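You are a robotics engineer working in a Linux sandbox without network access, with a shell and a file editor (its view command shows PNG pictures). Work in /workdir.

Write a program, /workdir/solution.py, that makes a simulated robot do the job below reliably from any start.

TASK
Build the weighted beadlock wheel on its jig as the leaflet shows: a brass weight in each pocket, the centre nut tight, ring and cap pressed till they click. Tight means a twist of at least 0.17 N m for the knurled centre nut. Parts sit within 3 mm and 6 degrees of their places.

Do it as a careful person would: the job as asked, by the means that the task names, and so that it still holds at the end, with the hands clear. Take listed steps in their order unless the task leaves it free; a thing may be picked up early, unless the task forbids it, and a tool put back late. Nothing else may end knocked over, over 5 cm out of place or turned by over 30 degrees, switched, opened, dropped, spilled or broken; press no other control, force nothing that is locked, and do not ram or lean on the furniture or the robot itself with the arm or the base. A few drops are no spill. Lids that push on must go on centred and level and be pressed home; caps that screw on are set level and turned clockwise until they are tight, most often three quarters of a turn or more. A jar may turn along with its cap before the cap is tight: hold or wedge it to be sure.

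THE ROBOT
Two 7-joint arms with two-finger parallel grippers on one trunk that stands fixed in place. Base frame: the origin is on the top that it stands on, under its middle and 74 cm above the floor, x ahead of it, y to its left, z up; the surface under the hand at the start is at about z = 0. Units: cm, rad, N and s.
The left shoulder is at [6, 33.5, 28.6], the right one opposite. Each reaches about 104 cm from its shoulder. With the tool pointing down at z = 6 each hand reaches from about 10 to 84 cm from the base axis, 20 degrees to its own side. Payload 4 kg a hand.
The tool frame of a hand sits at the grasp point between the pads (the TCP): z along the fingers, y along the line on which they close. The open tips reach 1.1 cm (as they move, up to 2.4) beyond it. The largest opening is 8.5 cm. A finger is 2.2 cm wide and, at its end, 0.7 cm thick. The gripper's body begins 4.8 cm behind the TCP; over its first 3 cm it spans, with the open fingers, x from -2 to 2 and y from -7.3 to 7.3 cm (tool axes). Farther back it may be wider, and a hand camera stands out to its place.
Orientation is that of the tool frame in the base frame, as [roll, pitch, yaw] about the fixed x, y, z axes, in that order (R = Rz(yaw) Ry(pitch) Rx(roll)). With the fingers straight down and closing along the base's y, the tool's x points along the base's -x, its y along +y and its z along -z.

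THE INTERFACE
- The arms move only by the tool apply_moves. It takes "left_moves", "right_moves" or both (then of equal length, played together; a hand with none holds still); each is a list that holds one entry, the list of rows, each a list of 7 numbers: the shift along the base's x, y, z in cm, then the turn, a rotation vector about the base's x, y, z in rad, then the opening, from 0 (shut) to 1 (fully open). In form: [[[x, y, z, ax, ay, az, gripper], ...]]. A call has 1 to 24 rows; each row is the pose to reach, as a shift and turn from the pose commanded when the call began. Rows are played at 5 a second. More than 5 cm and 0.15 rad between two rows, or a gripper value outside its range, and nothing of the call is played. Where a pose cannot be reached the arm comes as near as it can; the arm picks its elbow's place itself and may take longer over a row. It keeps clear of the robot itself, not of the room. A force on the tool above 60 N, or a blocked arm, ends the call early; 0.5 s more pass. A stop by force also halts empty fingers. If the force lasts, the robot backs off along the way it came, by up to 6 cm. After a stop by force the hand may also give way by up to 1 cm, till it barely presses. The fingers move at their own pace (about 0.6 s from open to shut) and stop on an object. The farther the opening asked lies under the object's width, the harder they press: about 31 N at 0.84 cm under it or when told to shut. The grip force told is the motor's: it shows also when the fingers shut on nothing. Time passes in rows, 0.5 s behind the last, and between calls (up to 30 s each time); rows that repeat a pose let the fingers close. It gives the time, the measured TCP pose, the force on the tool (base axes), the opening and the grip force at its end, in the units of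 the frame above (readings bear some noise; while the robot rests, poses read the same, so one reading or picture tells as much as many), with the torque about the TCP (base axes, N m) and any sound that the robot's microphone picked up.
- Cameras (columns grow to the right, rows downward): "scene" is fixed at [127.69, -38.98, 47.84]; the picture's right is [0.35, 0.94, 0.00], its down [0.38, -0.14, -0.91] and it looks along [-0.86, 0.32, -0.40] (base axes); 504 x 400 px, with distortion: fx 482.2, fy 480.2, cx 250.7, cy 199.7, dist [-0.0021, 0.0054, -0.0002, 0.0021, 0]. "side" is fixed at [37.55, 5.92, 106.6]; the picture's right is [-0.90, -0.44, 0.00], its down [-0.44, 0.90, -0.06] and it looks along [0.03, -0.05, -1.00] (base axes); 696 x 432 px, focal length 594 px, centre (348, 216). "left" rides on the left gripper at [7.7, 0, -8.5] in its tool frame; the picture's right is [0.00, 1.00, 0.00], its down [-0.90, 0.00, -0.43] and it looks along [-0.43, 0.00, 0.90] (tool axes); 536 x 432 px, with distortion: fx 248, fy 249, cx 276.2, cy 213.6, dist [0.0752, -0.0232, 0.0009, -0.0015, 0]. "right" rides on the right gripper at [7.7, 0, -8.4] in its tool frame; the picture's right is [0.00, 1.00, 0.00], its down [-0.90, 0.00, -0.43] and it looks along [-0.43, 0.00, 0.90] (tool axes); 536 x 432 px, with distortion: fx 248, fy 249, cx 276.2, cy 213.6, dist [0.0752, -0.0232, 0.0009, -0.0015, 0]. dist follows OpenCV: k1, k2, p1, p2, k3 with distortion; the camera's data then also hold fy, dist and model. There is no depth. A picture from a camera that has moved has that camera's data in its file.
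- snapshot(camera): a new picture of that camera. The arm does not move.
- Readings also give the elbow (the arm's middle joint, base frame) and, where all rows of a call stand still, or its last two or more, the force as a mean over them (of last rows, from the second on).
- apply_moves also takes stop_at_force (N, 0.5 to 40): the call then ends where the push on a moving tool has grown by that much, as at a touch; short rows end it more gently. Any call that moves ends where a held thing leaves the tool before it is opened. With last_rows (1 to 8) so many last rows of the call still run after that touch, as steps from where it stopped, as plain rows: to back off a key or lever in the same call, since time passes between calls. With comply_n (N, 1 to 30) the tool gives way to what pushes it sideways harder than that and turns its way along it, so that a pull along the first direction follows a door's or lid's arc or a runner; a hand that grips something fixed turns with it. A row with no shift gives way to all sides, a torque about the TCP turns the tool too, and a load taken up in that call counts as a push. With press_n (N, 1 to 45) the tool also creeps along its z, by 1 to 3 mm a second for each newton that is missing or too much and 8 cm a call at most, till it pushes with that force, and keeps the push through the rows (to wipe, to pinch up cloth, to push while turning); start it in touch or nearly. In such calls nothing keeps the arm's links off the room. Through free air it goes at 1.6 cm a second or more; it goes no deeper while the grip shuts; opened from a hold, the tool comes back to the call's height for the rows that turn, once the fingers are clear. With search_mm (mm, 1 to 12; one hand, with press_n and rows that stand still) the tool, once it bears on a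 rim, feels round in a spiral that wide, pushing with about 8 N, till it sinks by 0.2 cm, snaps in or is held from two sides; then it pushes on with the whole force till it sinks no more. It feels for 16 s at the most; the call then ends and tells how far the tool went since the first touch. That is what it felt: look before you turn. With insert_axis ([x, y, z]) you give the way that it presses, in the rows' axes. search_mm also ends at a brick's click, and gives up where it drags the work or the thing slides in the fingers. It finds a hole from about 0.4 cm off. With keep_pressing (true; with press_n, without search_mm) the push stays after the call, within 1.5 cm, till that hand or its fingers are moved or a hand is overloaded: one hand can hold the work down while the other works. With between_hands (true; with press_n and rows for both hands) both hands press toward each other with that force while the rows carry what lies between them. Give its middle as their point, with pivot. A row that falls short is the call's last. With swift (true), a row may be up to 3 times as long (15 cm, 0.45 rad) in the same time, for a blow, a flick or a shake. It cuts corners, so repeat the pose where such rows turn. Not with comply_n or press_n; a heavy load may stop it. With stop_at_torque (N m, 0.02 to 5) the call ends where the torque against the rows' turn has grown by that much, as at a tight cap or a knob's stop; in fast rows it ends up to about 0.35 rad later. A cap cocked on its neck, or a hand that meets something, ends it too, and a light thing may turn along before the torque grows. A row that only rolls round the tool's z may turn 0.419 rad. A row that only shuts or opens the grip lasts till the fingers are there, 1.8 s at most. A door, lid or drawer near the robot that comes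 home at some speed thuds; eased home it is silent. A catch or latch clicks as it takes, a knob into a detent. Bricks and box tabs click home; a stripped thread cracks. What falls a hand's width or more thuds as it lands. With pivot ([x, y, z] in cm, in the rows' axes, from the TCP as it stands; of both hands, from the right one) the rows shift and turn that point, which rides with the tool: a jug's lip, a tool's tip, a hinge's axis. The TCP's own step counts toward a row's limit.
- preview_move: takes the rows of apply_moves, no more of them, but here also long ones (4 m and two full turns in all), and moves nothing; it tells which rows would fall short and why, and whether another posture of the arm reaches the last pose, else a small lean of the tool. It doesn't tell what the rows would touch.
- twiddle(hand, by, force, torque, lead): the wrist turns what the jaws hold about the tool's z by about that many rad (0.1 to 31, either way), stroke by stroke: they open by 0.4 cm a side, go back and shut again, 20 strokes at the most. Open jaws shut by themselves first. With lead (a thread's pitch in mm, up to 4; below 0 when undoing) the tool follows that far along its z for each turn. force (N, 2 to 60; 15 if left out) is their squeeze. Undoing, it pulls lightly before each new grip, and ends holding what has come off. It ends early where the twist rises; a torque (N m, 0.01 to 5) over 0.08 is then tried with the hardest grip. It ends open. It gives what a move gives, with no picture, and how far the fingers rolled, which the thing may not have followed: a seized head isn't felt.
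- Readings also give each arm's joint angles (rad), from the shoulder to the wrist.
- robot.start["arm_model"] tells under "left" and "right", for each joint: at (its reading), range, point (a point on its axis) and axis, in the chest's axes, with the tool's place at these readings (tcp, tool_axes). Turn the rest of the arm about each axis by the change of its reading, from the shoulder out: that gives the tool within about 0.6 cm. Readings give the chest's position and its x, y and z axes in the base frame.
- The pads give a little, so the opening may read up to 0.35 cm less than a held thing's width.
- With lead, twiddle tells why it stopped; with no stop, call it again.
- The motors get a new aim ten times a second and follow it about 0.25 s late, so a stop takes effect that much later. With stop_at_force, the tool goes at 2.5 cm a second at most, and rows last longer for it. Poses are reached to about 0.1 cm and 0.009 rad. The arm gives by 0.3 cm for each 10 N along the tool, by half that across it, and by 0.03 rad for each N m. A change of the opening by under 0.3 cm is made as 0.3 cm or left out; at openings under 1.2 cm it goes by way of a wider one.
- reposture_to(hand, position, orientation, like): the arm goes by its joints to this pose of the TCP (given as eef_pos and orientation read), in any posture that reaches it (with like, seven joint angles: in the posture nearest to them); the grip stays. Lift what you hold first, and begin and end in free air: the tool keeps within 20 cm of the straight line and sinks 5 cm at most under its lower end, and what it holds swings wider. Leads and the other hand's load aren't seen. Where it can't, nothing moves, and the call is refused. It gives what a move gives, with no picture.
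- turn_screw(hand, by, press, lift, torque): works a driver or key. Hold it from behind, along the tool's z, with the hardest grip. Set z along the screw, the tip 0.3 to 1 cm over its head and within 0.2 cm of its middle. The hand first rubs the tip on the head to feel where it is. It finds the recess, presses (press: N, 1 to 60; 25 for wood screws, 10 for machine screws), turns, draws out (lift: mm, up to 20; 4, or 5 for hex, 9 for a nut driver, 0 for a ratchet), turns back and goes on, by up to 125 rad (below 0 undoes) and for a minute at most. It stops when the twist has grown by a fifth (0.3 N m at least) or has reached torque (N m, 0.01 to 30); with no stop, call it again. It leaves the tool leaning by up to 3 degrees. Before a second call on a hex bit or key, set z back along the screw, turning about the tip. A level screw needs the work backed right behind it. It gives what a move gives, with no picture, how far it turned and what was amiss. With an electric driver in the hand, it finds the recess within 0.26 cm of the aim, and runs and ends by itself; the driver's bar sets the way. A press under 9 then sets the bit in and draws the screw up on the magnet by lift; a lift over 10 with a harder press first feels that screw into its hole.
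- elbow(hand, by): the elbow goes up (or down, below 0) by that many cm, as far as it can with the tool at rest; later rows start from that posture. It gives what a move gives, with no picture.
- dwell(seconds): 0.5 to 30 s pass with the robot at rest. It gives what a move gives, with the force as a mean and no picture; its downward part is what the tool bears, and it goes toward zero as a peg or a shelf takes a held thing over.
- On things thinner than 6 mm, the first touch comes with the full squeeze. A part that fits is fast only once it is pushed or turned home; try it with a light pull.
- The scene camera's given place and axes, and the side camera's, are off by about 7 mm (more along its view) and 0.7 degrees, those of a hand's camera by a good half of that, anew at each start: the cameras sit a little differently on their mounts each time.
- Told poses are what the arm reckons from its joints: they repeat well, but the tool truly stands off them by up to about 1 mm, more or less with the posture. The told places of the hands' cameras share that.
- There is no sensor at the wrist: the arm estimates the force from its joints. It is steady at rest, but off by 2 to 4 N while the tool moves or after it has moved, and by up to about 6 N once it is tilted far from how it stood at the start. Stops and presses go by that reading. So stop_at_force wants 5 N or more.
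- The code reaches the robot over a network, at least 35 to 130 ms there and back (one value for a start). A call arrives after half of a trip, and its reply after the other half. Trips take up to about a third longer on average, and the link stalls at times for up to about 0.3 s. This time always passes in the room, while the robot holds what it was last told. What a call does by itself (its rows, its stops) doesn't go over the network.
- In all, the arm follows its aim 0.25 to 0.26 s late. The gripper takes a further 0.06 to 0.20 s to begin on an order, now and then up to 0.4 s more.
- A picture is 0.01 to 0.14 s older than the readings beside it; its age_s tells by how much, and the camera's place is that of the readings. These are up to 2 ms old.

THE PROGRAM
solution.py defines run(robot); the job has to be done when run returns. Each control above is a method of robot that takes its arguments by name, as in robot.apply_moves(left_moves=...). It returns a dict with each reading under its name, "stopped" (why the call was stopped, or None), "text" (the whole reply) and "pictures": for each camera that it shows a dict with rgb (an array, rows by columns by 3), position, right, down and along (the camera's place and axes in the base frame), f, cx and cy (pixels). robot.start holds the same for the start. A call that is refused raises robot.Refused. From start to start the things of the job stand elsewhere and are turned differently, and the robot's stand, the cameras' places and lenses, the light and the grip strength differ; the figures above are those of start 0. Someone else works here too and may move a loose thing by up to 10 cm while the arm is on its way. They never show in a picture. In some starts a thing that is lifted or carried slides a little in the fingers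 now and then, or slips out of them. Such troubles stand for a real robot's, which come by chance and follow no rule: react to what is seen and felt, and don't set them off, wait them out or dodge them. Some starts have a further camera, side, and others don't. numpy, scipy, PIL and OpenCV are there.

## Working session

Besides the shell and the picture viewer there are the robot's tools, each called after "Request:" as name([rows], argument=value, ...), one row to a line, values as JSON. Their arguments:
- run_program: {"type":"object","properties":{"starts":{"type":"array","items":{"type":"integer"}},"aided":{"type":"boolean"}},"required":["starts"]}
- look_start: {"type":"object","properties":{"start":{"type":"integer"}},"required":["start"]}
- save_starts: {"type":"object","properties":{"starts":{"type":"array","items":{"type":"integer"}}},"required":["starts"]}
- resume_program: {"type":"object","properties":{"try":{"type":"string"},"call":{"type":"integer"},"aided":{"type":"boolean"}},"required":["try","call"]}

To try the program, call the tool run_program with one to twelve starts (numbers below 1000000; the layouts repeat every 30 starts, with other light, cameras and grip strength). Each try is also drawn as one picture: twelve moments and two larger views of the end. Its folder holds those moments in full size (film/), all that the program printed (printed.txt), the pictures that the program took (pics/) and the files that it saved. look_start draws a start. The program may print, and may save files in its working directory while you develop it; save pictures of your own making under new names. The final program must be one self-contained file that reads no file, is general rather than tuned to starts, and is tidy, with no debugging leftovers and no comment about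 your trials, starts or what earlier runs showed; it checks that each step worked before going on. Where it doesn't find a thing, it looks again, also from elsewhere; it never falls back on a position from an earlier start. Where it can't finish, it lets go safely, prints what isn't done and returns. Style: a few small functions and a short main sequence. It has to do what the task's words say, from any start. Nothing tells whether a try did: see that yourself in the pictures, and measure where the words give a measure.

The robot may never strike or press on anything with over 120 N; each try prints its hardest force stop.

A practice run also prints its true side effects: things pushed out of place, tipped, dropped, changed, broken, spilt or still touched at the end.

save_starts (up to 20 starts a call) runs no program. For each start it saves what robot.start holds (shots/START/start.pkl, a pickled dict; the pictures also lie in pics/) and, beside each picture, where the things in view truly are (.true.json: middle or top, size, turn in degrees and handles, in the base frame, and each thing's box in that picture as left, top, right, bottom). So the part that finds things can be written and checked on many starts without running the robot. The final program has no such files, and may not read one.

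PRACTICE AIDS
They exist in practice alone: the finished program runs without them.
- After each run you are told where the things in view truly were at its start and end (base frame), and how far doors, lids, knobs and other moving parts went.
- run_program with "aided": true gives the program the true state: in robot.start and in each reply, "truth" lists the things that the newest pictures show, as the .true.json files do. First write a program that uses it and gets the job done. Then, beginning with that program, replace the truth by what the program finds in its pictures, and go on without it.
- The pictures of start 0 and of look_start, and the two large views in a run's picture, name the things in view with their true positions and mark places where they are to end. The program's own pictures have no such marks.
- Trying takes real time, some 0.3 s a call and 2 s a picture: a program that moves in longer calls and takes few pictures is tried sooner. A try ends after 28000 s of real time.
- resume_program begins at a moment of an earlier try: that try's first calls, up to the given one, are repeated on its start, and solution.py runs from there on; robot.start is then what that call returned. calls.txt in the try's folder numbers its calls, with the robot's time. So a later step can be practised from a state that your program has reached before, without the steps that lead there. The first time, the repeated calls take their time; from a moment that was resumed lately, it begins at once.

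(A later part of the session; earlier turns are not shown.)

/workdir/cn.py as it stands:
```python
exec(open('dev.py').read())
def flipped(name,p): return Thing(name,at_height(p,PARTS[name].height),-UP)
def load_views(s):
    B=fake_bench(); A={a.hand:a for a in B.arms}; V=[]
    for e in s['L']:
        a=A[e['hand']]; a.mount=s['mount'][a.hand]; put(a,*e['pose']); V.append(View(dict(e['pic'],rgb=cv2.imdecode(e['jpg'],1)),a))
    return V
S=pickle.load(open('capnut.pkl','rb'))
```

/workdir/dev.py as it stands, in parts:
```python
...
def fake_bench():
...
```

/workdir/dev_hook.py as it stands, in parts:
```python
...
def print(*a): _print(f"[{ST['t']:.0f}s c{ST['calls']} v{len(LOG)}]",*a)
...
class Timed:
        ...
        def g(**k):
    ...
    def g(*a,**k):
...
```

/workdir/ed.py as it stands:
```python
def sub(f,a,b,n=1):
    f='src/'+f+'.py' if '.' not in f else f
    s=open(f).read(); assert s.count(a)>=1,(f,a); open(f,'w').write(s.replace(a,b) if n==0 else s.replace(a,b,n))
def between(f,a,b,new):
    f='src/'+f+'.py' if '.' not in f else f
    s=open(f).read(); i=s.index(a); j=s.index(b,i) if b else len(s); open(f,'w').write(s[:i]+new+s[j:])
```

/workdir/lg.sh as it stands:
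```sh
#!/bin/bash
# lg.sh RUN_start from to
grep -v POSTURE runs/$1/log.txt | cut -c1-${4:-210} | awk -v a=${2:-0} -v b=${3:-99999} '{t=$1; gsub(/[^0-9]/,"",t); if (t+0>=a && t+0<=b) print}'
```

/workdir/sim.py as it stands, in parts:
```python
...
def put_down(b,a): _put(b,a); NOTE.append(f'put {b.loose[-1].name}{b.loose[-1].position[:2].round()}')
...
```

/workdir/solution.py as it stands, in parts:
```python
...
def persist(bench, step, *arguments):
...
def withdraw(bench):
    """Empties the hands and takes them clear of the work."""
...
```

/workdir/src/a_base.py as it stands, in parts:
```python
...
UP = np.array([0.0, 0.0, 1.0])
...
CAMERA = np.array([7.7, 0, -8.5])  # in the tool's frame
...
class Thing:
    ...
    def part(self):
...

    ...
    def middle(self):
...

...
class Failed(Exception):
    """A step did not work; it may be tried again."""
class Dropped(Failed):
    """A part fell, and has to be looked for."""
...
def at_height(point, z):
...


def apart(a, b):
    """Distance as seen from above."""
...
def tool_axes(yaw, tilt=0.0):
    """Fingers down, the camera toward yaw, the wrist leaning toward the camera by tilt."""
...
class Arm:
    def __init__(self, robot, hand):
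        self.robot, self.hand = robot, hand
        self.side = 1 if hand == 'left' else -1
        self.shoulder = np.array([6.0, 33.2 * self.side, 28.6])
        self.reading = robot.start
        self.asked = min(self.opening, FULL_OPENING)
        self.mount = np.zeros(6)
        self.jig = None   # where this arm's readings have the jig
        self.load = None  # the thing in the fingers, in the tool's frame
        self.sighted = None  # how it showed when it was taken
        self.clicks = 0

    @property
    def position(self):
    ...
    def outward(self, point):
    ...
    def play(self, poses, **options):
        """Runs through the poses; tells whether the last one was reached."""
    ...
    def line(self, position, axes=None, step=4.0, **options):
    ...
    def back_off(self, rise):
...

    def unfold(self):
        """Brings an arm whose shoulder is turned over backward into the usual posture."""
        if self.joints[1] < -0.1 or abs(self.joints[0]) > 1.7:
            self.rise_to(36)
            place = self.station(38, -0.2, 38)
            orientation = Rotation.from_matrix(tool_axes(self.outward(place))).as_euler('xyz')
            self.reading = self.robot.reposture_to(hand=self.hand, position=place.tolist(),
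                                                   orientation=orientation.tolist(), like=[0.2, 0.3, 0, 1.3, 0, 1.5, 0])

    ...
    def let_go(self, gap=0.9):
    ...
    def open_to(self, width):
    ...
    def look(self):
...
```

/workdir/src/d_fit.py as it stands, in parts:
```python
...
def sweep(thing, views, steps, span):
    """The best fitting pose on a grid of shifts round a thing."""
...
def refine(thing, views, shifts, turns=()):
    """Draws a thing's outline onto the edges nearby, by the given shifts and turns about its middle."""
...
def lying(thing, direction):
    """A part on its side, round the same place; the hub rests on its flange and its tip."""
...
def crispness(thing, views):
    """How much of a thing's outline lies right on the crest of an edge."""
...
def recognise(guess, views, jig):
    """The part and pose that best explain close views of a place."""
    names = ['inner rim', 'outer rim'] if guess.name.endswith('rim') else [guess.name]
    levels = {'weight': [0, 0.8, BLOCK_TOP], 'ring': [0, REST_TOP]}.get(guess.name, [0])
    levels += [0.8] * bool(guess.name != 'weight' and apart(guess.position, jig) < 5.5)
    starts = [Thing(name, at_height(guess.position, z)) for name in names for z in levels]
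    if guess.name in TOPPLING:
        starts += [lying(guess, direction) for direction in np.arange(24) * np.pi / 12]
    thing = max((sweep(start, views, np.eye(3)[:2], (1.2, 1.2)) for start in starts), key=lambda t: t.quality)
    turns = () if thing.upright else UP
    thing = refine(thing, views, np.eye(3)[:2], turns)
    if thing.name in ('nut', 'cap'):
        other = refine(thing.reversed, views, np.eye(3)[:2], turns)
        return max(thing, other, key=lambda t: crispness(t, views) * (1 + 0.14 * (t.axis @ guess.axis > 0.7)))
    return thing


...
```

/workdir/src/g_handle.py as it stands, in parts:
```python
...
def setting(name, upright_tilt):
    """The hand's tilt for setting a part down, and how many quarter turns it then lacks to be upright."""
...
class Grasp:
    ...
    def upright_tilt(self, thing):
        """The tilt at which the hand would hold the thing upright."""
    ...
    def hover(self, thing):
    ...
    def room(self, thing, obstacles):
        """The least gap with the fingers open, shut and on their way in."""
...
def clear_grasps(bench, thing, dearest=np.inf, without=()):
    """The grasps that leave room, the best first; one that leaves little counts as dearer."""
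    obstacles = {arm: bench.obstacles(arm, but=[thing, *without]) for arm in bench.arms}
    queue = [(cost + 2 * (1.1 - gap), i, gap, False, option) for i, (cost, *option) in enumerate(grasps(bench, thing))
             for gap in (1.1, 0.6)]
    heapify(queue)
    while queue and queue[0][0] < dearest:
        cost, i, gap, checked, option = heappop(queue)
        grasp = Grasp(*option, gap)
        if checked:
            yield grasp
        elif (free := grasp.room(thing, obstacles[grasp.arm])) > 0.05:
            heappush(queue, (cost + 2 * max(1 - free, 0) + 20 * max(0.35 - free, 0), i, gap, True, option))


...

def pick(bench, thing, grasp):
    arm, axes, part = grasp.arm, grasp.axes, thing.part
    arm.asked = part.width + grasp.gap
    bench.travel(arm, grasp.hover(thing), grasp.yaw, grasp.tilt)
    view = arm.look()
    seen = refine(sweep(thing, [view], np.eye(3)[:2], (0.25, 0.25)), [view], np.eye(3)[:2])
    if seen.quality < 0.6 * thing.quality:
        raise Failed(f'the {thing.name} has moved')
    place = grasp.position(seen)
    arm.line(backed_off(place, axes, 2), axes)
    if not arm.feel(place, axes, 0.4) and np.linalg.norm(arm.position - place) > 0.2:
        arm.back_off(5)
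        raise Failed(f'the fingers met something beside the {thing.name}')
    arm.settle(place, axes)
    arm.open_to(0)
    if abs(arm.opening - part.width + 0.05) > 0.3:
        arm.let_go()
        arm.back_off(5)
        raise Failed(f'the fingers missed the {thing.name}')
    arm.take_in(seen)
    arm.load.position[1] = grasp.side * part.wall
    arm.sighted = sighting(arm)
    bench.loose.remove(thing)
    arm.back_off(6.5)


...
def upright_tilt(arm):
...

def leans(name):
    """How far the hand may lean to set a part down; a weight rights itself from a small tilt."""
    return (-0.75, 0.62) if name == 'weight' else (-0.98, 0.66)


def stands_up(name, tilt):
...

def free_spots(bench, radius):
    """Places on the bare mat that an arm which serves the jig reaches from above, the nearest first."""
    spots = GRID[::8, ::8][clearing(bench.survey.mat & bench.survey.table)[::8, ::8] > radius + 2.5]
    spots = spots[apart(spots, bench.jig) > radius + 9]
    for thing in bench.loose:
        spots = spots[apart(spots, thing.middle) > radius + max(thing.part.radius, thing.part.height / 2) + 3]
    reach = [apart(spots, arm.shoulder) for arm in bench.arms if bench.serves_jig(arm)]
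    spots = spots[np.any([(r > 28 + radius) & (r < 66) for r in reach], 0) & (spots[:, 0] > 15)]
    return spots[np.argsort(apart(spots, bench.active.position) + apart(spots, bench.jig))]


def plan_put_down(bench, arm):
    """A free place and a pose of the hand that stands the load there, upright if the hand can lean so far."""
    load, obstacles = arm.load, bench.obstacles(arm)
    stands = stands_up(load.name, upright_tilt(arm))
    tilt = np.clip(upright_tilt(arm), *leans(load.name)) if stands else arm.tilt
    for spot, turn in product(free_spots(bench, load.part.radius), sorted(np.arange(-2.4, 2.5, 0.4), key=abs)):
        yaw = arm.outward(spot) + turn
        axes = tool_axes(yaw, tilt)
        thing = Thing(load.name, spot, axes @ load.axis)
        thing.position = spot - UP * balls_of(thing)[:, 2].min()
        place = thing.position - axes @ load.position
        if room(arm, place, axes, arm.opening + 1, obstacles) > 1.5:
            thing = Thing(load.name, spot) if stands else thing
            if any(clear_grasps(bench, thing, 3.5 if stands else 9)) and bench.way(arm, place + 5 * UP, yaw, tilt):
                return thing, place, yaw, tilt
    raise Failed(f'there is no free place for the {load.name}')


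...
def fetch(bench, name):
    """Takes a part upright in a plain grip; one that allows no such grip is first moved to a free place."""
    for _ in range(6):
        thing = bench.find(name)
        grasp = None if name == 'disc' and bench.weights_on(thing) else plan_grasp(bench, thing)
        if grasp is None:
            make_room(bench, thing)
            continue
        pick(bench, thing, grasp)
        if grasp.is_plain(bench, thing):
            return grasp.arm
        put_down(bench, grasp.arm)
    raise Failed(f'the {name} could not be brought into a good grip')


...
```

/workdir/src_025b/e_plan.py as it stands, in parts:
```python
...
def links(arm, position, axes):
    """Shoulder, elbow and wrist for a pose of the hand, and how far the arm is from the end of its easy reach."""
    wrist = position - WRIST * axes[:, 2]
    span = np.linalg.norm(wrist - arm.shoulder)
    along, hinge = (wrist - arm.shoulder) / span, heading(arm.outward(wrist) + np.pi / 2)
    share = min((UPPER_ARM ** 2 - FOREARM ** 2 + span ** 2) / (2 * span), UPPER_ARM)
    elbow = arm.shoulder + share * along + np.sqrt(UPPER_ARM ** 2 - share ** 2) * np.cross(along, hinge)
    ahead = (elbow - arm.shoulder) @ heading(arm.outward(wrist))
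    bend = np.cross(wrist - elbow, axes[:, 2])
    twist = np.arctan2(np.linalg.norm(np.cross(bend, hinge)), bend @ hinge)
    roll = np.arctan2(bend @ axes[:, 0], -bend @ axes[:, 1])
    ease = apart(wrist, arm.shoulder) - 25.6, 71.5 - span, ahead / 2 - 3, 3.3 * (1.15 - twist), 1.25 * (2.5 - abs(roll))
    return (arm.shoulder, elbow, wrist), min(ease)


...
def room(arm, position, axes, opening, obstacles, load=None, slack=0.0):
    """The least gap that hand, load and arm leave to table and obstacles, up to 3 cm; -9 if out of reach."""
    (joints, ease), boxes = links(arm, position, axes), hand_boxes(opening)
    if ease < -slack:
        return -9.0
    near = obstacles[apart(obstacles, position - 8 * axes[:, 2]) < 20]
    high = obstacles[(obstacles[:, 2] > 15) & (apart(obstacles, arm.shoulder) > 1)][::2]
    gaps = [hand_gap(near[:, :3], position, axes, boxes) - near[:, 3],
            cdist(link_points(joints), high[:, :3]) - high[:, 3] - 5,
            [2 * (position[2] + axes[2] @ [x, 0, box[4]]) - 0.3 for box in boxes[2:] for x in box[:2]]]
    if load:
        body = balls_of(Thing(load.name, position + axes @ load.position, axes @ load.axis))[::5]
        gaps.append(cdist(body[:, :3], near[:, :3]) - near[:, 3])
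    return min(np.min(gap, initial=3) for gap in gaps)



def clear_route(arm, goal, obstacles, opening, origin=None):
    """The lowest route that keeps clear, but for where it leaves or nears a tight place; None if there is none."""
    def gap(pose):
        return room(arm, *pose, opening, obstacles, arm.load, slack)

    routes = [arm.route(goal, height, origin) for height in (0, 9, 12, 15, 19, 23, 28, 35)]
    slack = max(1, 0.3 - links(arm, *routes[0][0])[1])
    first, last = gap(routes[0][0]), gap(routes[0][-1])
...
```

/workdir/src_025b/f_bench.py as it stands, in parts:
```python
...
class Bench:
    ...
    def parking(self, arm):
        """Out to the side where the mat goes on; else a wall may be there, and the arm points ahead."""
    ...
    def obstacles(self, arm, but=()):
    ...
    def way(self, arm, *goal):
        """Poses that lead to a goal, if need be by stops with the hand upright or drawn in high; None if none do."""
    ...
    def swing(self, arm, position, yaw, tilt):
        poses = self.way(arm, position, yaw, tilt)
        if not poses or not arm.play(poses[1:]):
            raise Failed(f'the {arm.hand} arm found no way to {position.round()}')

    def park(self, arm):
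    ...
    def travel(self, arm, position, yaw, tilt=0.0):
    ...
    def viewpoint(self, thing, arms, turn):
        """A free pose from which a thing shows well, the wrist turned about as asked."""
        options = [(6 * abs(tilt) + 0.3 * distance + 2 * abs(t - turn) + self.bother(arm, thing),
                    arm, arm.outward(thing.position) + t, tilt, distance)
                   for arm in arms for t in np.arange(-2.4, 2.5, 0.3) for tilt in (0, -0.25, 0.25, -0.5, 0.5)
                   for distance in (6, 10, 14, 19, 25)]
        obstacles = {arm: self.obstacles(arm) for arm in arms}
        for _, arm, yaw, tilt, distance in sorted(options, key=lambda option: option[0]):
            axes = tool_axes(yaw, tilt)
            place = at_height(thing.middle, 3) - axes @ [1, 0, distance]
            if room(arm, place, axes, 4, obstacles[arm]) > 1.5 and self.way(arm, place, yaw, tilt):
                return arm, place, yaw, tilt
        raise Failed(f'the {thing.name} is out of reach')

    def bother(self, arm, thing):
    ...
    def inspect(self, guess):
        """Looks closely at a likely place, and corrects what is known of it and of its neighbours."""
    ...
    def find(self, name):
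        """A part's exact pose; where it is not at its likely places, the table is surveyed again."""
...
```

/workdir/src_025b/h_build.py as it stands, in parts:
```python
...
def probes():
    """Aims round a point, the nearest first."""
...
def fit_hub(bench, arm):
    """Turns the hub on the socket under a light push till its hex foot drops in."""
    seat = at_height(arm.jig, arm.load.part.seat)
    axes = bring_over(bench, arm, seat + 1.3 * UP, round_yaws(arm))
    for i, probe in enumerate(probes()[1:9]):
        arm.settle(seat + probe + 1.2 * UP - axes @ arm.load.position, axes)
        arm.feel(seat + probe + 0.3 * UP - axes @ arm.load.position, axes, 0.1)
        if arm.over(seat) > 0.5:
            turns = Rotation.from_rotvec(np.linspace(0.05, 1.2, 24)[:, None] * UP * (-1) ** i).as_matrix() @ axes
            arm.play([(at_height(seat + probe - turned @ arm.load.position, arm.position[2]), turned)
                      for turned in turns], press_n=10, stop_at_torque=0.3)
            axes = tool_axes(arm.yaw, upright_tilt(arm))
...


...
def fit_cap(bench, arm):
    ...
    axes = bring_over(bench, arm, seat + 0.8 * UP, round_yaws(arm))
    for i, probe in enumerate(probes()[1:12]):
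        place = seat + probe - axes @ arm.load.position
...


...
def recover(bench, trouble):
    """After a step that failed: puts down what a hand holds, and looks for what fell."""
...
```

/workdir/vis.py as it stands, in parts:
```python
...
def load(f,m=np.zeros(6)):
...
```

```bash
cd /workdir && cat > t.py <<'EOF'
from ed import *
sub('d_fit',"""        return max(thing, other, key=lambda t: crispness(t, views) * (1 + 0.14 * (t.axis @ guess.axis > 0.7)))
""","""        expected = {t: t.upright or t.axis[:2] @ guess.axis[:2] > 0.7 for t in (thing, other)}
        return max(expected, key=lambda t: crispness(t, views) * (1 + 0.14 * expected[t]))
""")
between('g_handle','def leans(','def free_spots(','')
sub('g_handle','''stands the load there, upright if the hand can lean so far."""''','''sets the load down there, as nearly upright as may be."""''')
sub('g_handle',"""    stands = stands_up(load.name, upright_tilt(arm))
    tilt = np.clip(upright_tilt(arm), *leans(load.name)) if stands else arm.tilt
""","""    tilt, quarters = setting(load.name, upright_tilt(arm))
""")
sub('g_handle',"""            thing = Thing(load.name, spot) if stands else thing
            if any(clear_grasps(bench, thing, 3.5 if stands else 9))""","""            thing = thing if quarters else Thing(load.name, spot)
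            if any(clear_grasps(bench, thing, 9 if quarters else 3.5))""")
sub('g_handle',"    for _ in range(6):\n        thing = bench.find(name)","    for _ in range(8):\n        thing = bench.find(name)")
sub('g_handle',"""            heappush(queue, (cost + 2 * max(1 - free, 0) + 20 * max(0.35 - free, 0), i, gap, True, option))
""","""            blind = not sees(grasp.hover(thing), grasp.axes, thing, obstacles[grasp.arm])
            heappush(queue, (cost + 2 * blind + 2 * max(1 - free, 0) + 20 * max(0.35 - free, 0), i, gap, True, option))
""")
sub('g_handle',"""def pick(bench, thing, grasp):
""",'''def last_look(bench, arm, thing):
    """The thing's place as the hand that hovers over it sees it."""
    if not sees(arm.position, arm.axes, thing, bench.obstacles(arm)):
        return thing
    views = [arm.look()]
    seen = refine(sweep(thing, views, np.eye(3)[:2], (0.25, 0.25)), views, np.eye(3)[:2])
    if seen.quality < 0.6 * thing.quality:
        raise Failed(f'the {thing.name} has moved')
    return seen


def pick(bench, thing, grasp):
''')
between('g_handle',"    view = arm.look()\n    seen = refine(sweep(thing, [view]","    place = grasp.position(seen)","    seen = last_look(bench, arm, thing)\n")
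sub('e_plan',"""    return min(np.min(gap, initial=3) for gap in gaps)



""",'''    return min(np.min(gap, initial=3) for gap in gaps)


def sees(position, axes, thing, obstacles):
    """Whether nothing stands between the hand's camera and a thing."""
    ray, away = np.linspace(position + axes @ CAMERA, thing.middle, 50), apart(obstacles, thing.middle)
    high = obstacles[(obstacles[:, 2] > thing.middle[2] + 2) & (away > thing.part.radius + 0.2) & (away < 25)]
    return (cdist(ray, high[:, :3]) > high[:, 3] + 0.4).all()


''')
between('f_bench',"        obstacles = {arm: self.obstacles(arm) for arm in arms}\n        for _, arm, yaw","        raise Failed(f'the {thing.name} is out of reach')",
"""        obstacles = {arm: self.obstacles(arm) for arm in arms}
        for wanted, (_, arm, yaw, tilt, distance) in product((True, False), sorted(options, key=lambda o: o[0])):
            axes = tool_axes(yaw, tilt)
            place = at_height(thing.middle, 3) - axes @ [1, 0, distance]
            if sees(place, axes, thing, obstacles[arm]) == wanted and room(arm, place, axes, 4, obstacles[arm]) > 1.5:
                if self.way(arm, place, yaw, tilt):
                    return arm, place, yaw, tilt
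""")
sub('h_build',"enumerate(probes()[1:12])","enumerate(probes()[1:9])")
EOF
python3 t.py; cat > t.py <<'EOF'
exec(open('cn.py').read())
for s in S:
    V=load_views(s); name=s['name']; t0=time.time()
    t=recognise(Thing(name,at_height(s['p'],0)),V,np.array([99,99,0.]))
    ly=max(sweep(lying(t,d),V,np.eye(3)[:2],(1.2,1.2)).quality for d in np.arange(24)*np.pi/12)
    print(s['run'],name,s['tilt'],t.axis.round(1),f'q {t.quality:.2f} lying {ly:.2f} {time.time()-t0:.1f}s')
EOF
timeout 550 python3 t.py | sort -k2,3
```

```text
022_start12 cap 0 [0. 0. 1.] q 0.54 lying 0.27 1.0s
022_start15 cap 0 [0. 0. 1.] q 0.39 lying 0.22 1.0s
022_start15 cap 0 [0. 0. 1.] q 0.56 lying 0.28 1.0s
022_start9 cap 0 [0. 0. 1.] q 0.63 lying 0.27 1.0s
022_start9 cap 0 [0. 0. 1.] q 0.63 lying 0.28 1.0s
025_start120 cap 0 [0. 0. 1.] q 0.55 lying 0.29 0.9s
025_start120 cap 0 [0. 0. 1.] q 0.61 lying 0.15 0.9s
025_start120 cap 0 [0. 0. 1.] q 0.61 lying 0.16 0.9s
025_start121 cap 0 [0. 0. 1.] q 0.47 lying 0.20 0.9s
025_start130 cap 0 [0. 0. 1.] q 0.00 lying 0.01 0.9s
025_start130 cap 0 [0. 0. 1.] q 0.48 lying 0.23 0.9s
025_start130 cap 0 [0. 0. 1.] q 0.48 lying 0.24 0.9s
025_start142 cap 0 [0. 0. 1.] q 0.61 lying 0.29 0.9s
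025_start144 cap 0 [0. 0. 1.] q 0.57 lying 0.29 1.0s
025_start144 cap 0 [0. 0. 1.] q 0.59 lying 0.18 1.0s
025_start121 cap 180 [ 0.  0. -1.] q 0.52 lying 0.38 0.9s
025_start121 cap 180 [ 0.  0. -1.] q 0.55 lying 0.33 0.9s
025_start121 cap 180 [ 0.  0. -1.] q 0.59 lying 0.34 0.9s
025_start121 cap 180 [ 0.  0. -1.] q 0.60 lying 0.33 0.9s
025_start121 cap 180 [ 0.  0. -1.] q 0.61 lying 0.33 0.8s
025_start121 cap 180 [ 0.  0. -1.] q 0.61 lying 0.36 0.9s
025_start121 cap None [ 0.  0. -1.] q 0.60 lying 0.33 0.9s
022_start12 nut 0 [0. 0. 1.] q 0.47 lying 0.29 0.8s
022_start14 nut 0 [0. 0. 1.] q 0.48 lying 0.28 0.8s
022_start14 nut 0 [0. 0. 1.] q 0.53 lying 0.30 0.8s
022_start15 nut 0 [0. 0. 1.] q 0.53 lying 0.35 0.8s
022_start9 nut 0 [0. 0. 1.] q 0.50 lying 0.29 0.8s
025_start120 nut 0 [0. 0. 1.] q 0.53 lying 0.30 0.7s
025_start121 nut 0 [0. 0. 1.] q 0.57 lying 0.30 0.7s
025_start130 nut 0 [0. 0. 1.] q 0.47 lying 0.31 0.7s
025_start142 nut 0 [ 0.  0. -1.] q 0.00 lying 0.00 0.7s
025_start142 nut 0 [0. 0. 1.] q 0.43 lying 0.27 0.7s
025_start142 nut 0 [0. 0. 1.] q 0.49 lying 0.29 0.7s
025_start144 nut 0 [0. 0. 1.] q 0.46 lying 0.29 0.7s
025_start144 nut 0 [0. 0. 1.] q 0.50 lying 0.25 0.7s
```

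```bash
cd /workdir && cat > ex_cap.py <<'EOF'
def experiment(b):
    if not any(t.name=='cap' for t in b.loose): b.loose.append(Thing('cap',np.array([24.5,-31.2,0])))
    for a in b.arms: a.asked=min(a.opening,8.5)
    try:
        persist(b,build,'cap'); print('done')
    except Stuck as e: print('stuck',e)
    withdraw(b)
EOF
python3 mk_ex.py runs/025_start121 ex_cap.py 593 && python3 -c "
import ast;ast.parse(open('solution.py').read())"; grep -n "^CHECK=" solution.py | cut -c1-300
```

```text
1458:CHECK={'loose': [('cap', [24.5, -31.25, 0.0], [0.0, 0.0, 1.0], 0.8976078629493713)], 'built': [('jig', [30.44809089837778, -15.054020366326563, 0.0], [0.0, 0.0, 1.0], 0.0), ('hub', [30.614328406636726, -15.003609533263926, 2.1098159614858596], [-0.0006744688956296454, 0.007153505152471167, 0.99
```

Request:
resume_program(try="runs/025_start121", call=593, aided=true)

```text
start 121: the program ran to its end; ended at 1423 s after 22 calls; force stops 0; side effects: none; picture: runs/026_start121/film.png
truly, at the start (base frame, cm): hex hub middle [27.4, -23.0, 3.9], turned 37.0 degrees; brass disc middle [21.8, -9.6, 0.4], turned 115.0 degrees; inner rim middle [38.3, -21.7, 0.9], turned 73.0 degrees; trail tyre middle [46.9, 19.4, 1.9], turned 101.0 degrees; retaining plate middle [31.2, 21.7, 0.6], turned 92.0 degrees; spoked outer rim middle [26.7, -54.8, 0.6], turned 178.0 degrees; brass weight middle [26.1, 17.3, 1.1], turned 63.0 degrees; brass weight middle [35.6, -6.9, 1.1], turned -157.0 degrees; brass weight middle [41.1, -4.0, 1.1], turned -11.0 degrees; brass weight middle [43.9, -7.5, 1.1], turned -147.0 degrees; brass weight middle [43.8, -29.3, 1.1], turned 31.0 degrees; beadlock ring middle [35.1, -40.5, 2.5], turned -78.0 degrees; knurled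 centre nut middle [22.5, -24.1, 0.8], turned -131.0 degrees; hub cap middle [19.4, -42.4, 0.6], turned -81.0 degrees; leaflet middle [60.0, -15.1, 13.3], turned -85.0 degrees; ring rest middle [34.2, -36.4, 1.1], turned -78.0 degrees
truly, at the end (base frame, cm): hex hub middle [30.5, -15.0, 6.1], turned 86.0 degrees; brass disc middle [30.5, -15.0, 3.6], turned 111.0 degrees; inner rim middle [30.5, -15.0, 4.9], turned 81.0 degrees; trail tyre middle [30.5, -15.0, 6.3], turned 50.0 degrees; retaining plate middle [30.5, -15.0, 7.1], turned 48.0 degrees; spoked outer rim middle [30.5, -15.0, 8.4], turned -44.0 degrees; brass weight middle [29.1, -15.6, 5.5], turned 56.0 degrees; brass weight middle [30.8, -13.5, 5.5], turned -107.0 degrees; brass weight middle [29.3, -14.0, 5.5], turned 86.0 degrees; brass weight middle [31.9, -14.5, 5.5], turned -171.0 degrees; brass weight middle [31.7, -16.0, 5.5], turned -7.0 degrees; beadlock ring middle [30.5, -15.0, 8.9], turned 19.0 degrees; knurled centre nut middle [30.5, -15.0, 9.7], turned -130.0 degrees; hub cap middle [38.4, 7.5, 1.2], turned -154.0 degrees; weight block middle [29.2, 1.0, 0.6], turned -90.0 degrees; leaflet middle [60.0, -15.1, 13.3], turned -85.0 degrees
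```

```bash
cd /workdir && ./lg.sh 026_start121 0 99999 230
```

```text
[0s c0 v0] == cap
[1380s c5 v2]   inspect cap[ 24.5  -31.25] -> cap[ 24.5  -31.18   1.2 ] ax[ 0.  0. -1.] q0.54 err[-0.    0.02  0.  ] T180
[1389s c12 v4]   sight -0.03 q0.33 err[0.04 0.05 0.  ] T179 o2.27
[1390s c13 v4]   picked right rel0.0 tilt0.62 off0 gap1.1 o2.27 load cap[-0.16  0.    1.98] ax[0.59 0.   0.81] q0.00
[1412s c18 v4]     ~  r  [37.26, 9.34, 2.49] F [0.7, -1.4, 1.7] ['row 11: F'] 
[1416s c20 v4]     ~  r  [33.71, 15.98, 7.97] F [2.3, 0.0, 0.3] ['right hand out of reach, approached as far as the arm can: row 6 (row 6: joint 6 at its end (1 is at the shoulder); short by 1.0 cm and 0.0 rad)'] [1.431, 1.494, 0.
[1416s c20 v4]   put down cap[38.    8.    1.13] ax[ 0.46 -0.89  0.  ] q0.00
[1416s c20 v4] Trying again, as the right arm found no way to [ 36. -58.  35.].
[1416s c20 v4] == cap
[1416s c20 v4] Trying again, as the right arm found no way to [ 36. -58.  35.].
[1416s c20 v4] == cap
[1416s c20 v4] Trying again, as the right arm found no way to [ 36. -58.  35.].
[1416s c20 v4] == cap
[1416s c20 v4] Trying again, as the right arm found no way to [ 36. -58.  35.].
[1416s c20 v4] == cap
[1416s c20 v4] Trying again, as the right arm found no way to [ 36. -58.  35.].
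[1416s c20 v4] == cap
[1416s c20 v4] Trying again, as the right arm found no way to [ 36. -58.  35.].
[1416s c20 v4] == cap
[1416s c20 v4] stuck the right arm found no way to [ 36. -58.  35.]
[1422s c21 v4]     ~  r  [33.7, 16.1, 13.08] F [-0.1, 1.2, 0.4] ['right hand out of reach, approached as far as the arm can: row 4 (row 4: joint 6 at its end (1 is at the shoulder); short by 0.5 cm and 0.017 rad)'] [1.478, 1.414, 
[1423s c22 v4] wall 72 cpu 10 MB 141
```

```bash
cd /workdir && grep "out of reach" runs/026_start121/log.txt | cut -c200-400; python3 -c "
import pickle;d=pickle.load(open('shots/0/start.pkl','rb'))
for j in d['arm_model']['right']['joints']: print(j['range'])
" 2>&1 | head -20; grep -h "out of reach" runs/02[2-5]*/log.txt | sed 's/.*row [0-9]*: //' | cut -c1-90 | sed 's/short by.*//' | sort | uniq -c
```

```text
nd 0.0 rad)'] [1.431, 1.494, 0.674, 0.295, 0.042, 2.046, -2.204]
nd 0.017 rad)'] [1.478, 1.414, 0.88, 0.368, -0.099, 2.046, -2.115]
Traceback (most recent call last):
  File "<string>", line 3, in <module>
    for j in d['arm_model']['right']['joints']: print(j['range'])
             ~~~~~~~~~~~~~~~~~~~~~~~^^^^^^^^^^
KeyError: 'joints'
     12 joint 1 at its end (1 is at the shoulder); 
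      6 the arm would meet the other arm; 
```

```bash
cd /workdir && python3 -c "
import pickle;d=pickle.load(open('shots/0/start.pkl','rb'))
m=d['arm_model']['right']
for k,v in m.items(): print(k,v if not isinstance(v,(list,dict)) else str(v)[:900])
"; cat > t.py <<'EOF'
exec(open('dev.py').read())
B=fake_bench(); a=B.arms[1]
for p,tilt in (([33.71,15.98,7.97],-.95),([37.26,9.34,2.49],-.95)):
  yaw=np.arctan2(-.89,.46)
  for y in (yaw,yaw+np.pi):
    ax=tool_axes(y,tilt); (s,e,w),ease=links(a,np.array(p),ax); f=(w-e)/np.linalg.norm(w-e)
    print(w,np.linalg.norm(w-s),'ease',ease,'bend',np.arccos(f@ax[:,2]))
EOF
python3 t.py
```

```text
at [-0.11467, 0.33824, -0.75049, 1.55945, 0.23492, 1.33588, 2.47959]
range [[-3.05433, 3.05433], [-2.19911, 2.19911], [-3.05433, 3.05433], [0.03491, 2.53073], [-3.05433, 3.05433], [-2.04204, 2.04204], [-3.05433, 3.05433]]
point [[6.0, -33.0, -12.83], [5.94, -33.53, 0.0], [12.8, -34.97, 19.85], [19.38, -35.26, 39.84], [35.02, -22.28, 35.15], [43.13, -15.93, 32.69], [43.13, -15.91, 15.94]]
axis [[0.0, 0.0, 1.0], [0.1145, 0.9934, 0.0], [-0.3297, 0.038, -0.9433], [-0.5554, 0.8002, 0.2263], [-0.7671, -0.5981, 0.232], [-0.6149, 0.7886, -0.0001], [-0.0006, -0.0004, 1.0]]
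slides [False, False, False, False, False, False, False]
tcp [43.14, -15.9, 1.74]
tool_axes [[-1.0, -0.0003, -0.0006], [-0.0003, 1.0, 0.0004], [0.0006, 0.0004, -1.0]]
[22.13 38.38 26.  ] 73.42202776722405 ease -1.9220277672240513 bend 2.175859416760928
[45.29 -6.42 26.  ] 47.61740746543884 ease -0.695707956207847 bend 0.971224761778984
[25.68 31.74 20.52] 68.33691960151246 ease 0.005333493656404231 bend 1.7585663087940542
[ 48.84 -13.06  20.52] 48.02007477716558 ease -0.4673926606286426 bend 1.0076440812357041
```

```bash
cd /workdir && cat > t.py <<'EOF'
from ed import *
between('e_plan',"    ease = apart(wrist, arm.shoulder) - 25.6","    return (arm.shoulder, elbow, wrist), min(ease)",
"""    kink = np.arctan2(np.linalg.norm(bend), (wrist - elbow) @ axes[:, 2])
    ease = (apart(wrist, arm.shoulder) - 25.6, 71.5 - span, ahead / 2 - 3,
            3.3 * (1.15 - twist), 6 * (1.85 - kink), 1.25 * (2.5 - abs(roll)))
""")
sub('g_handle',"    arm.let_go()\n    arm.back_off(6)\n    bench.loose.append(thing)","    arm.let_go()\n    bench.loose.append(thing)\n    arm.line(place + 5 * UP, step=2)")
sub('g_handle',"    arm.back_off(6.5)","    arm.back_off(4 if grasp.tilt else 6.5)")
sub('g_handle',"        if room(arm, place, axes, arm.opening + 1, obstacles) > 1.5:\n            thing","        if all(room(arm, place + z * UP, axes, arm.opening + 1, obstacles) > 1.5 for z in (0, 5)):\n            thing")
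sub('f_bench',"""        poses = self.way(arm, position, yaw, tilt)
        if not poses or not arm.play(poses[1:]):
""","""        poses = self.way(arm, position, yaw, tilt)
        arm.trail = poses or arm.trail
        if not poses or not arm.play(poses[1:]):
""")
sub('a_base',"        self.clicks = 0\n","        self.trail = []  # the poses by which it came\n        self.clicks = 0\n")
sub('a_base',"    def unfold(self):",'''    def retrace(self):
        """Goes back the way that it came."""
        if self.trail:
            last = np.argmin([np.linalg.norm(place - self.position) for place, _ in self.trail])
            self.line(*self.trail[last], step=2)
            self.play(self.trail[last::-1])

    def unfold(self):''')
sub('h_build',"""        put_down(bench, arm)
    if isinstance(trouble, Dropped):""","""        put_down(bench, arm)
    if not bench.way(arm, *bench.parking(arm)):
        arm.retrace()
    if isinstance(trouble, Dropped):""")
EOF
python3 t.py; python3 mk_ex.py runs/025_start121 ex_cap.py 593; timeout 500 python3 -u sim.py 1 11 24 25 2>&1 | cut -c1-400
```

```text
== 1 [ 30.53 -15.02] The wheel is built.
   cap[ 19. -42.]r t0.35 o0 g1.1 | put cap[ 24. -30.] | 644s cpu 12
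Traceback (most recent call last):
  File "/workdir/sim.py", line 59, in <module>
    MAP=dict(np.load(f'maps/{L}.npz')); T=[(NM[t['name']],np.array(t['centre']),t) for t in truth(L)]; JIG=jig_of(L); R=Fake(L); NOTE=[]; PH=np.random.rand(); t0=time.time()
             ~~~~~~~^^^^^^^^^^^^^^^^^
FileNotFoundError: [Errno 2] No such file or directory: 'maps/11.npz'
```

Request:
resume_program(try="runs/025_start121", call=593, aided=true)

```text
start 121: the program ran to its end; ended at 1508 s after 74 calls; force stops 0; side effects: none; picture: runs/027_start121/film.png
truly, at the start (base frame, cm): hex hub middle [27.4, -23.0, 3.9], turned 37.0 degrees; brass disc middle [21.8, -9.6, 0.4], turned 115.0 degrees; inner rim middle [38.3, -21.7, 0.9], turned 73.0 degrees; trail tyre middle [46.9, 19.4, 1.9], turned 101.0 degrees; retaining plate middle [31.2, 21.7, 0.6], turned 92.0 degrees; spoked outer rim middle [26.7, -54.8, 0.6], turned 178.0 degrees; brass weight middle [26.1, 17.3, 1.1], turned 63.0 degrees; brass weight middle [35.6, -6.9, 1.1], turned -157.0 degrees; brass weight middle [41.1, -4.0, 1.1], turned -11.0 degrees; brass weight middle [43.9, -7.5, 1.1], turned -147.0 degrees; brass weight middle [43.8, -29.3, 1.1], turned 31.0 degrees; beadlock ring middle [35.1, -40.5, 2.5], turned -78.0 degrees; knurled centre nut middle [22.5, -24.1, 0.8], turned -131.0 degrees; hub cap middle [19.4, -42.4, 0.6], turned -81.0 degrees; leaflet middle [60.0, -15.1, 13.3], turned -85.0 degrees; ring rest middle [34.2, -36.4, 1.1], turned -78.0 degrees
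truly, at the end (base frame, cm): trail tyre middle [30.5, -15.0, 6.3], turned 50.0 degrees; retaining plate middle [30.5, -15.1, 7.1], turned 48.0 degrees; spoked outer rim middle [30.5, -15.0, 8.4], turned -44.0 degrees; beadlock ring middle [30.5, -15.0, 8.9], turned 19.0 degrees; knurled centre nut middle [30.5, -15.0, 9.7], turned -130.0 degrees; hub cap middle [30.5, -15.0, 10.7], turned -157.0 degrees; ring rest middle [34.2, -36.4, 1.1], turned -78.0 degrees
```

```bash
cd /workdir && ./lg.sh 027_start121 0 99999 230; cat mk_maps.py; ls maps
```

```text
[0s c0 v0] == cap
[1380s c5 v2]   inspect cap[ 24.5  -31.25] -> cap[ 24.52 -31.18   1.2 ] ax[ 0.  0. -1.] q0.53 err[0.02 0.02 0.  ] T180
[1390s c14 v4]   sight 0.03 q0.29 err[ 0.01  0.08 -0.  ] T180 o2.27
[1392s c15 v4]   picked right rel0.0 tilt0.62 off0 gap1.1 o2.27 load cap[-0.17  0.    1.9 ] ax[ 0.58 -0.    0.81] q0.00
[1414s c20 v4]     ~  r  [37.34, 9.3, 2.39] F [2.7, -0.7, 2.2] ['row 12: F'] 
[1416s c22 v4]   put down cap[38.    8.    1.13] ax[ 0.46 -0.89  0.  ] q0.00
[1428s c27 v6]   inspect cap[38.  8.] -> cap[38.14  7.99  1.13] ax[ 0.46 -0.89  0.  ] q0.39 err[-0.09 -0.04 -0.07] T90
[1444s c37 v8]   sight -0.03 q0.45 err[-0.04 -0.01 -0.07] T90 o2.27
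[1446s c38 v8]   picked right rel-2.0 tilt0.62 off0 gap1.1 o2.27 load cap[-1.08  0.    2.62] ax[ 0.82  0.   -0.58] q0.00
[1459s c42 v8]     ~  r  [43.5, 5.44, 2.41] F [0.5, -1.4, 2.0] ['row 11: F'] 
[1461s c44 v8]   put down cap[44.  4.  0.] q0.00
[1474s c49 v10]   inspect cap[44.  4.] -> cap[43.99  3.98  0.  ] q0.57 err[-0.11 -0.02  0.  ]
[1484s c58 v12]   sight -0.06 q0.43 err[-0.02  0.03  0.  ] o2.27
[1486s c59 v12]   picked right rel-0.1 tilt0 off0 gap1.1 o2.27 load cap[0.05 0.   2.67] ax[ 0.    0.01 -1.  ] q0.00
[1489s c61 v13]   sight 0.00 q0.44 err[-0.09 -0.03 -0.06] T1 o2.27
[1497s c69 v13]     ~  r  [30.37, -15.08, 12.84] F [-0.7, 0.5, 0.0] ['row 7: F'] 
[1500s c70 v13]     ~  r {'press_n': 16} [30.44, -14.98, 12.71] F [-2.7, -1.5, 16.3] ['heard: snap'] 
[1503s c73 v13] done
[1508s c74 v13] wall 182 cpu 8 MB 146
from dev import *
import os,shutil
for d in sorted(glob.glob('runs/0*_start*')):
    L=int(d.split('start')[-1])%30
    if os.path.exists(d+'/map.npz'): shutil.copy(d+'/map.npz',f'maps/{L}.npz')
    elif '022' not in d and os.path.exists(d+'/views.pkl') and not os.path.exists(f'maps/{L}.npz'):
        R=Run(d); S=Survey(R.views('survey')); np.savez_compressed(f'maps/{L}.npz',mat=S.mat,tall=S.tall,table=S.table,wood=S.wood)
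print(sorted(int(f[5:-4]) for f in glob.glob('maps/*.npz')))
import json
for d in sorted(glob.glob('runs/0*_start*/views.pkl')):
    L=int(d.split('start')[-1].split('/')[0])%30
    if not os.path.exists(f'maps/{L}.jig'):
        j=[x for x in pickle.load(open(d,'rb'))['jig'].values() if x is not None]
        if j: json.dump(list(j[0]),open(f'maps/{L}.jig','w'))
0.jig
0.npz
1.jig
1.npz
10.jig
10.npz
12.jig
12.npz
13.jig
13.npz
14.jig
14.npz
15.jig
15.npz
2.npz
24.jig
24.npz
25.jig
25.npz
5.jig
5.npz
7.jig
7.npz
8.jig
8.npz
9.jig
9.npz
```

```bash
cd /workdir && python3 mk_maps.py; python3 -c "
import pickle
for r in (120,130,142,144):
    D=pickle.load(open(f'runs/025_start{r}/views.pkl','rb')); print(r,list(D['checks'])[:3])
"; ./lg.sh 025_start144 0 330 250 | head -30
```

```text
[0, 1, 2, 3, 4, 5, 7, 8, 9, 10, 12, 13, 14, 15, 22, 24, 25]
120 [94, 122, 142]
130 [94, 122, 146]
142 [76, 124, 200]
144 [73, 121, 163]
[87s c39 v16] stock tyre[27. 16.]0.87 hub[ 35. -45.]0.91 disc[ 15. -23.]0.85 ring[ 29. -34.]0.65 cap[  4. -21.]0.69 plate[ 13. -14.]0.66 inner rim[28. -4.]0.64 outer rim[ 30. -54.]0.56 nut[ 16. -40.]0.79 weight[ 22. -26.]0.72 weight[22. -8.]0.62 weig
[169s c58 v24] cal left [-0.25  0.02 -0.08 -0.02 -0.69  0.57] [ 20.55 -15.02   0.  ]
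[232s c73 v30] cal right [-0.23 -0.17 -0.2  -0.16 -0.36  0.09] [ 20.55 -14.93   0.  ]
[232s c73 v30] stock tyre[27. 16.]0.93 hub[ 34. -46.]0.90 disc[ 15. -23.]0.91 ring[ 28. -35.]0.86 cap[  5. -20.]0.77 plate[ 13. -14.]0.85 inner rim[28. -4.]0.81 outer rim[ 30. -54.]0.62 nut[ 16. -40.]0.85 weight[ 22. -26.]0.90 weight[17. 16.]0.90 wei
[232s c73 v30] == hub
[246s c77 v32]   inspect hub[ 34.5  -45.75] -> hub[ 34.41 -45.44   0.  ] q0.29 err[ 0.01 -0.04  0.  ]
[257s c85 v34]   sight -0.06 q0.18 err[-0.   -0.03  0.  ] o1.37
[258s c86 v34]   picked right rel0.0 tilt0 off0 gap1.1 o1.37 load hub[-0.04  0.    3.69] ax[ 0. -0. -1.] q0.00
[266s c89 v34]     ~  r  [38.02, -24.08, 3.71] F [0.8, -0.2, 3.6] ['row 10: F'] 
[269s c91 v34]   put down hub[ 38. -24.   0.] q0.00
[276s c95 v36]   inspect hub[ 38. -24.] -> hub[ 38.07 -24.03   0.  ] q0.38 err[0.07 0.07 0.  ]
[297s c106 v38]   sight -0.18 q0.24 err[ 0.01 -0.04 -0.  ] o1.41
[300s c107 v38]   picked left rel0.0 tilt0 off0 gap1.1 o1.41 load hub[-0.01  0.    3.73] ax[ 0. -0. -1.] q0.00
[302s c109 v39]   sight -0.15 q0.21 err[-0.04 -0.03  0.08] o1.41
[314s c117 v39]     ~  l  [20.52, -15.08, 6.58] F [-3.1, -0.8, 2.4] ['row 10: F'] 
[320s c118 v39]     ~  l {'press_n': 10, 'stop_at_torque': 0.3} [20.64, -15.02, 5.8] F [-3.0, 0.4, 10.2] [] 
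[325s c121 v39] == disc
```

```bash
cd /workdir && ./lg.sh 025_start130 0 330 330 | head -8; cat > ex_drop.py <<'EOF'
def drop(b,name,z,moving=0):
    arm=fetch(b,name); spot=free_spots(b,4)[0]
    b.travel(arm,at_height(spot,z+2.4),arm.outward(spot),0.15)
    arm.load=None; arm.asked=min(arm.opening+1.5,8.5)
    arm.line(arm.position+[moving,moving,0],step=2); arm.open_to(arm.asked)
    b.loose.append(Thing('tyre',spot)); print('dropped',name,spot)
def experiment(b):
    for a in b.arms: a.asked=min(a.opening,8.5)
    # nut onto its edge, then flipped
    global setting
    real=setting
    try:
        for name in 'hub','cap','weight': drop(b,name,6)
        thing=b.find('nut'); g=next(g for g in clear_grasps(b,thing) if g.tilt==0.62 and b.way(g.arm,g.hover(thing),g.yaw,g.tilt))
        pick(b,thing,g); arm=g.arm; spot=free_spots(b,4)[0]
        for turn in (0,.5,-.5,1.,-1.,2,-2):
            yaw=arm.outward(spot)+turn
            if b.way(arm,at_height(spot,8),yaw,-.95): break
        b.travel(arm,at_height(spot,8),yaw,-.95); arm.let_go(1.5); print('dropped nut',spot)
        recover(b,Dropped())
        for name in 'hub','nut','cap':
            def step(b):
                arm=fetch(b,name); put_down(b,arm)
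            persist(b,step)
        persist(b,build,'hub')
        for w in [t for t in b.loose if t.name=='weight']: b.inspect(w) if w in b.loose else 0
        print('done')
    except Stuck as e: print('stuck',e)
    withdraw(b)
EOF
python3 mk_ex.py runs/025_start130 ex_drop.py 94
```

```text
[96s c41 v16] stock tyre[14. 15.]0.85 hub[39. 12.]0.96 disc[ 46. -28.]0.63 ring[66. 10.]0.67 cap[ 69. -24.]0.76 plate[16. -9.]0.80 inner rim[62. -1.]0.66 outer rim[41.  2.]0.62 nut[62. -7.]0.73 weight[49. -7.]0.64 weight[24.  5.]0.60 weight[18. -2.]0.59 weight[ 48. -14.]0.53 weight[ 26. -14.]0.52 weight[58. 42.]0.50
[118s c57 v24] cal left [ 0.04 -0.21  0.42  0.23 -0.14  0.15] [45.03 -4.45  0.  ]
[192s c75 v32] cal right [ 0.19  0.4  -0.12  0.18  0.1   0.26] [44.97 -4.46  0.  ]
[192s c75 v32] stock tyre[14. 15.]0.86 hub[39. 12.]0.96 disc[ 45. -27.]0.67 ring[66. 10.]0.83 cap[ 68. -24.]0.81 plate[16. -9.]0.93 inner rim[62. -1.]0.76 outer rim[41.  2.]0.66 nut[62. -7.]0.83 weight[49. -7.]0.81 weight[ 48. -14.]0.78 weight[ 26. -14.]0.74 weight[24.  5.]0.71 weight[18. -2.]0.70 weight[ 39. -20.]0.63
[238s c79 v34]   inspect weight[48.75 -7.  ] -> weight[48.65 -6.99  0.8 ] q0.40 err[-0.05  0.11  0.  ]
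[249s c88 v36]   sight -0.03 q0.35 err[-0.07 -0.03  0.  ] o1.09
[251s c89 v36]   picked right rel-0.6 tilt0 off0 gap1.1 o1.09 load weight[0.02 0.   3.8 ] ax[ 0.  0. -1.] q0.00
[257s c92 v36]     ~  r  [53.96, -8.1, 3.8] F [0.6, -0.2, 1.3] ['row 12: F'] 
```

Request:
resume_program(try="runs/025_start130", call=94, aided=true)

```text
start 130: the program ran to its end; ended at 772 s after 286 calls; force stops 0; side effects: none; picture: runs/028_start130/film.png
truly, at the start (base frame, cm): hex hub middle [39.4, 12.0, 3.9], turned -141.0 degrees; brass disc middle [45.3, -27.6, 0.4], turned -147.0 degrees; inner rim middle [40.8, 2.1, 0.9], turned -16.0 degrees; trail tyre middle [14.1, 14.9, 1.9], turned 66.0 degrees; retaining plate middle [16.1, -9.0, 0.6], turned -153.0 degrees; spoked outer rim middle [61.7, -0.7, 0.6], turned 76.0 degrees; brass weight middle [18.0, -2.3, 1.1], turned -150.0 degrees; brass weight middle [47.6, -13.9, 1.1], turned -22.0 degrees; brass weight middle [38.9, -19.4, 1.1], turned -122.0 degrees; brass weight middle [48.7, -7.1, 1.9], turned -5.0 degrees; brass weight middle [24.1, 4.6, 1.1], turned -154.0 degrees; brass weight middle [26.4, -14.4, 1.1], turned 67.0 degrees; beadlock ring middle [66.4, 9.6, 2.5], turned 7.0 degrees; knurled centre nut middle [62.1, -7.2, 0.8], turned 157.0 degrees; hub cap middle [68.6, -23.8, 0.6], turned 45.0 degrees; leaflet middle [52.8, 27.3, 13.3], turned 1.0 degrees
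truly, at the end (base frame, cm): hex hub middle [45.0, -4.5, 6.1], turned -60.0 degrees; brass disc middle [45.3, -27.6, 0.4], turned -147.0 degrees; inner rim middle [40.8, 2.1, 0.9], turned -16.0 degrees; trail tyre middle [14.1, 14.9, 1.9], turned 66.0 degrees; retaining plate middle [16.1, -9.0, 0.6], turned -153.0 degrees; spoked outer rim middle [61.7, -0.7, 0.6], turned 76.0 degrees; brass weight middle [18.0, -2.3, 1.1], turned -150.0 degrees; brass weight middle [47.6, -13.9, 1.1], turned -22.0 degrees; brass weight middle [33.2, -20.4, 0.6], turned -71.0 degrees; brass weight middle [54.0, -8.0, 1.1], turned 28.0 degrees; brass weight middle [24.1, 4.6, 1.1], turned -154.0 degrees; brass weight middle [26.4, -14.4, 1.1], turned 67.0 degrees; beadlock ring middle [66.4, 9.6, 2.5], turned 7.0 degrees; knurled centre nut middle [54.0, -14.0, 0.8], turned -121.0 degrees; hub cap middle [60.1, -15.9, 0.6], turned 48.0 degrees; leaflet middle [52.8, 27.3, 13.3], turned 1.0 degrees
```

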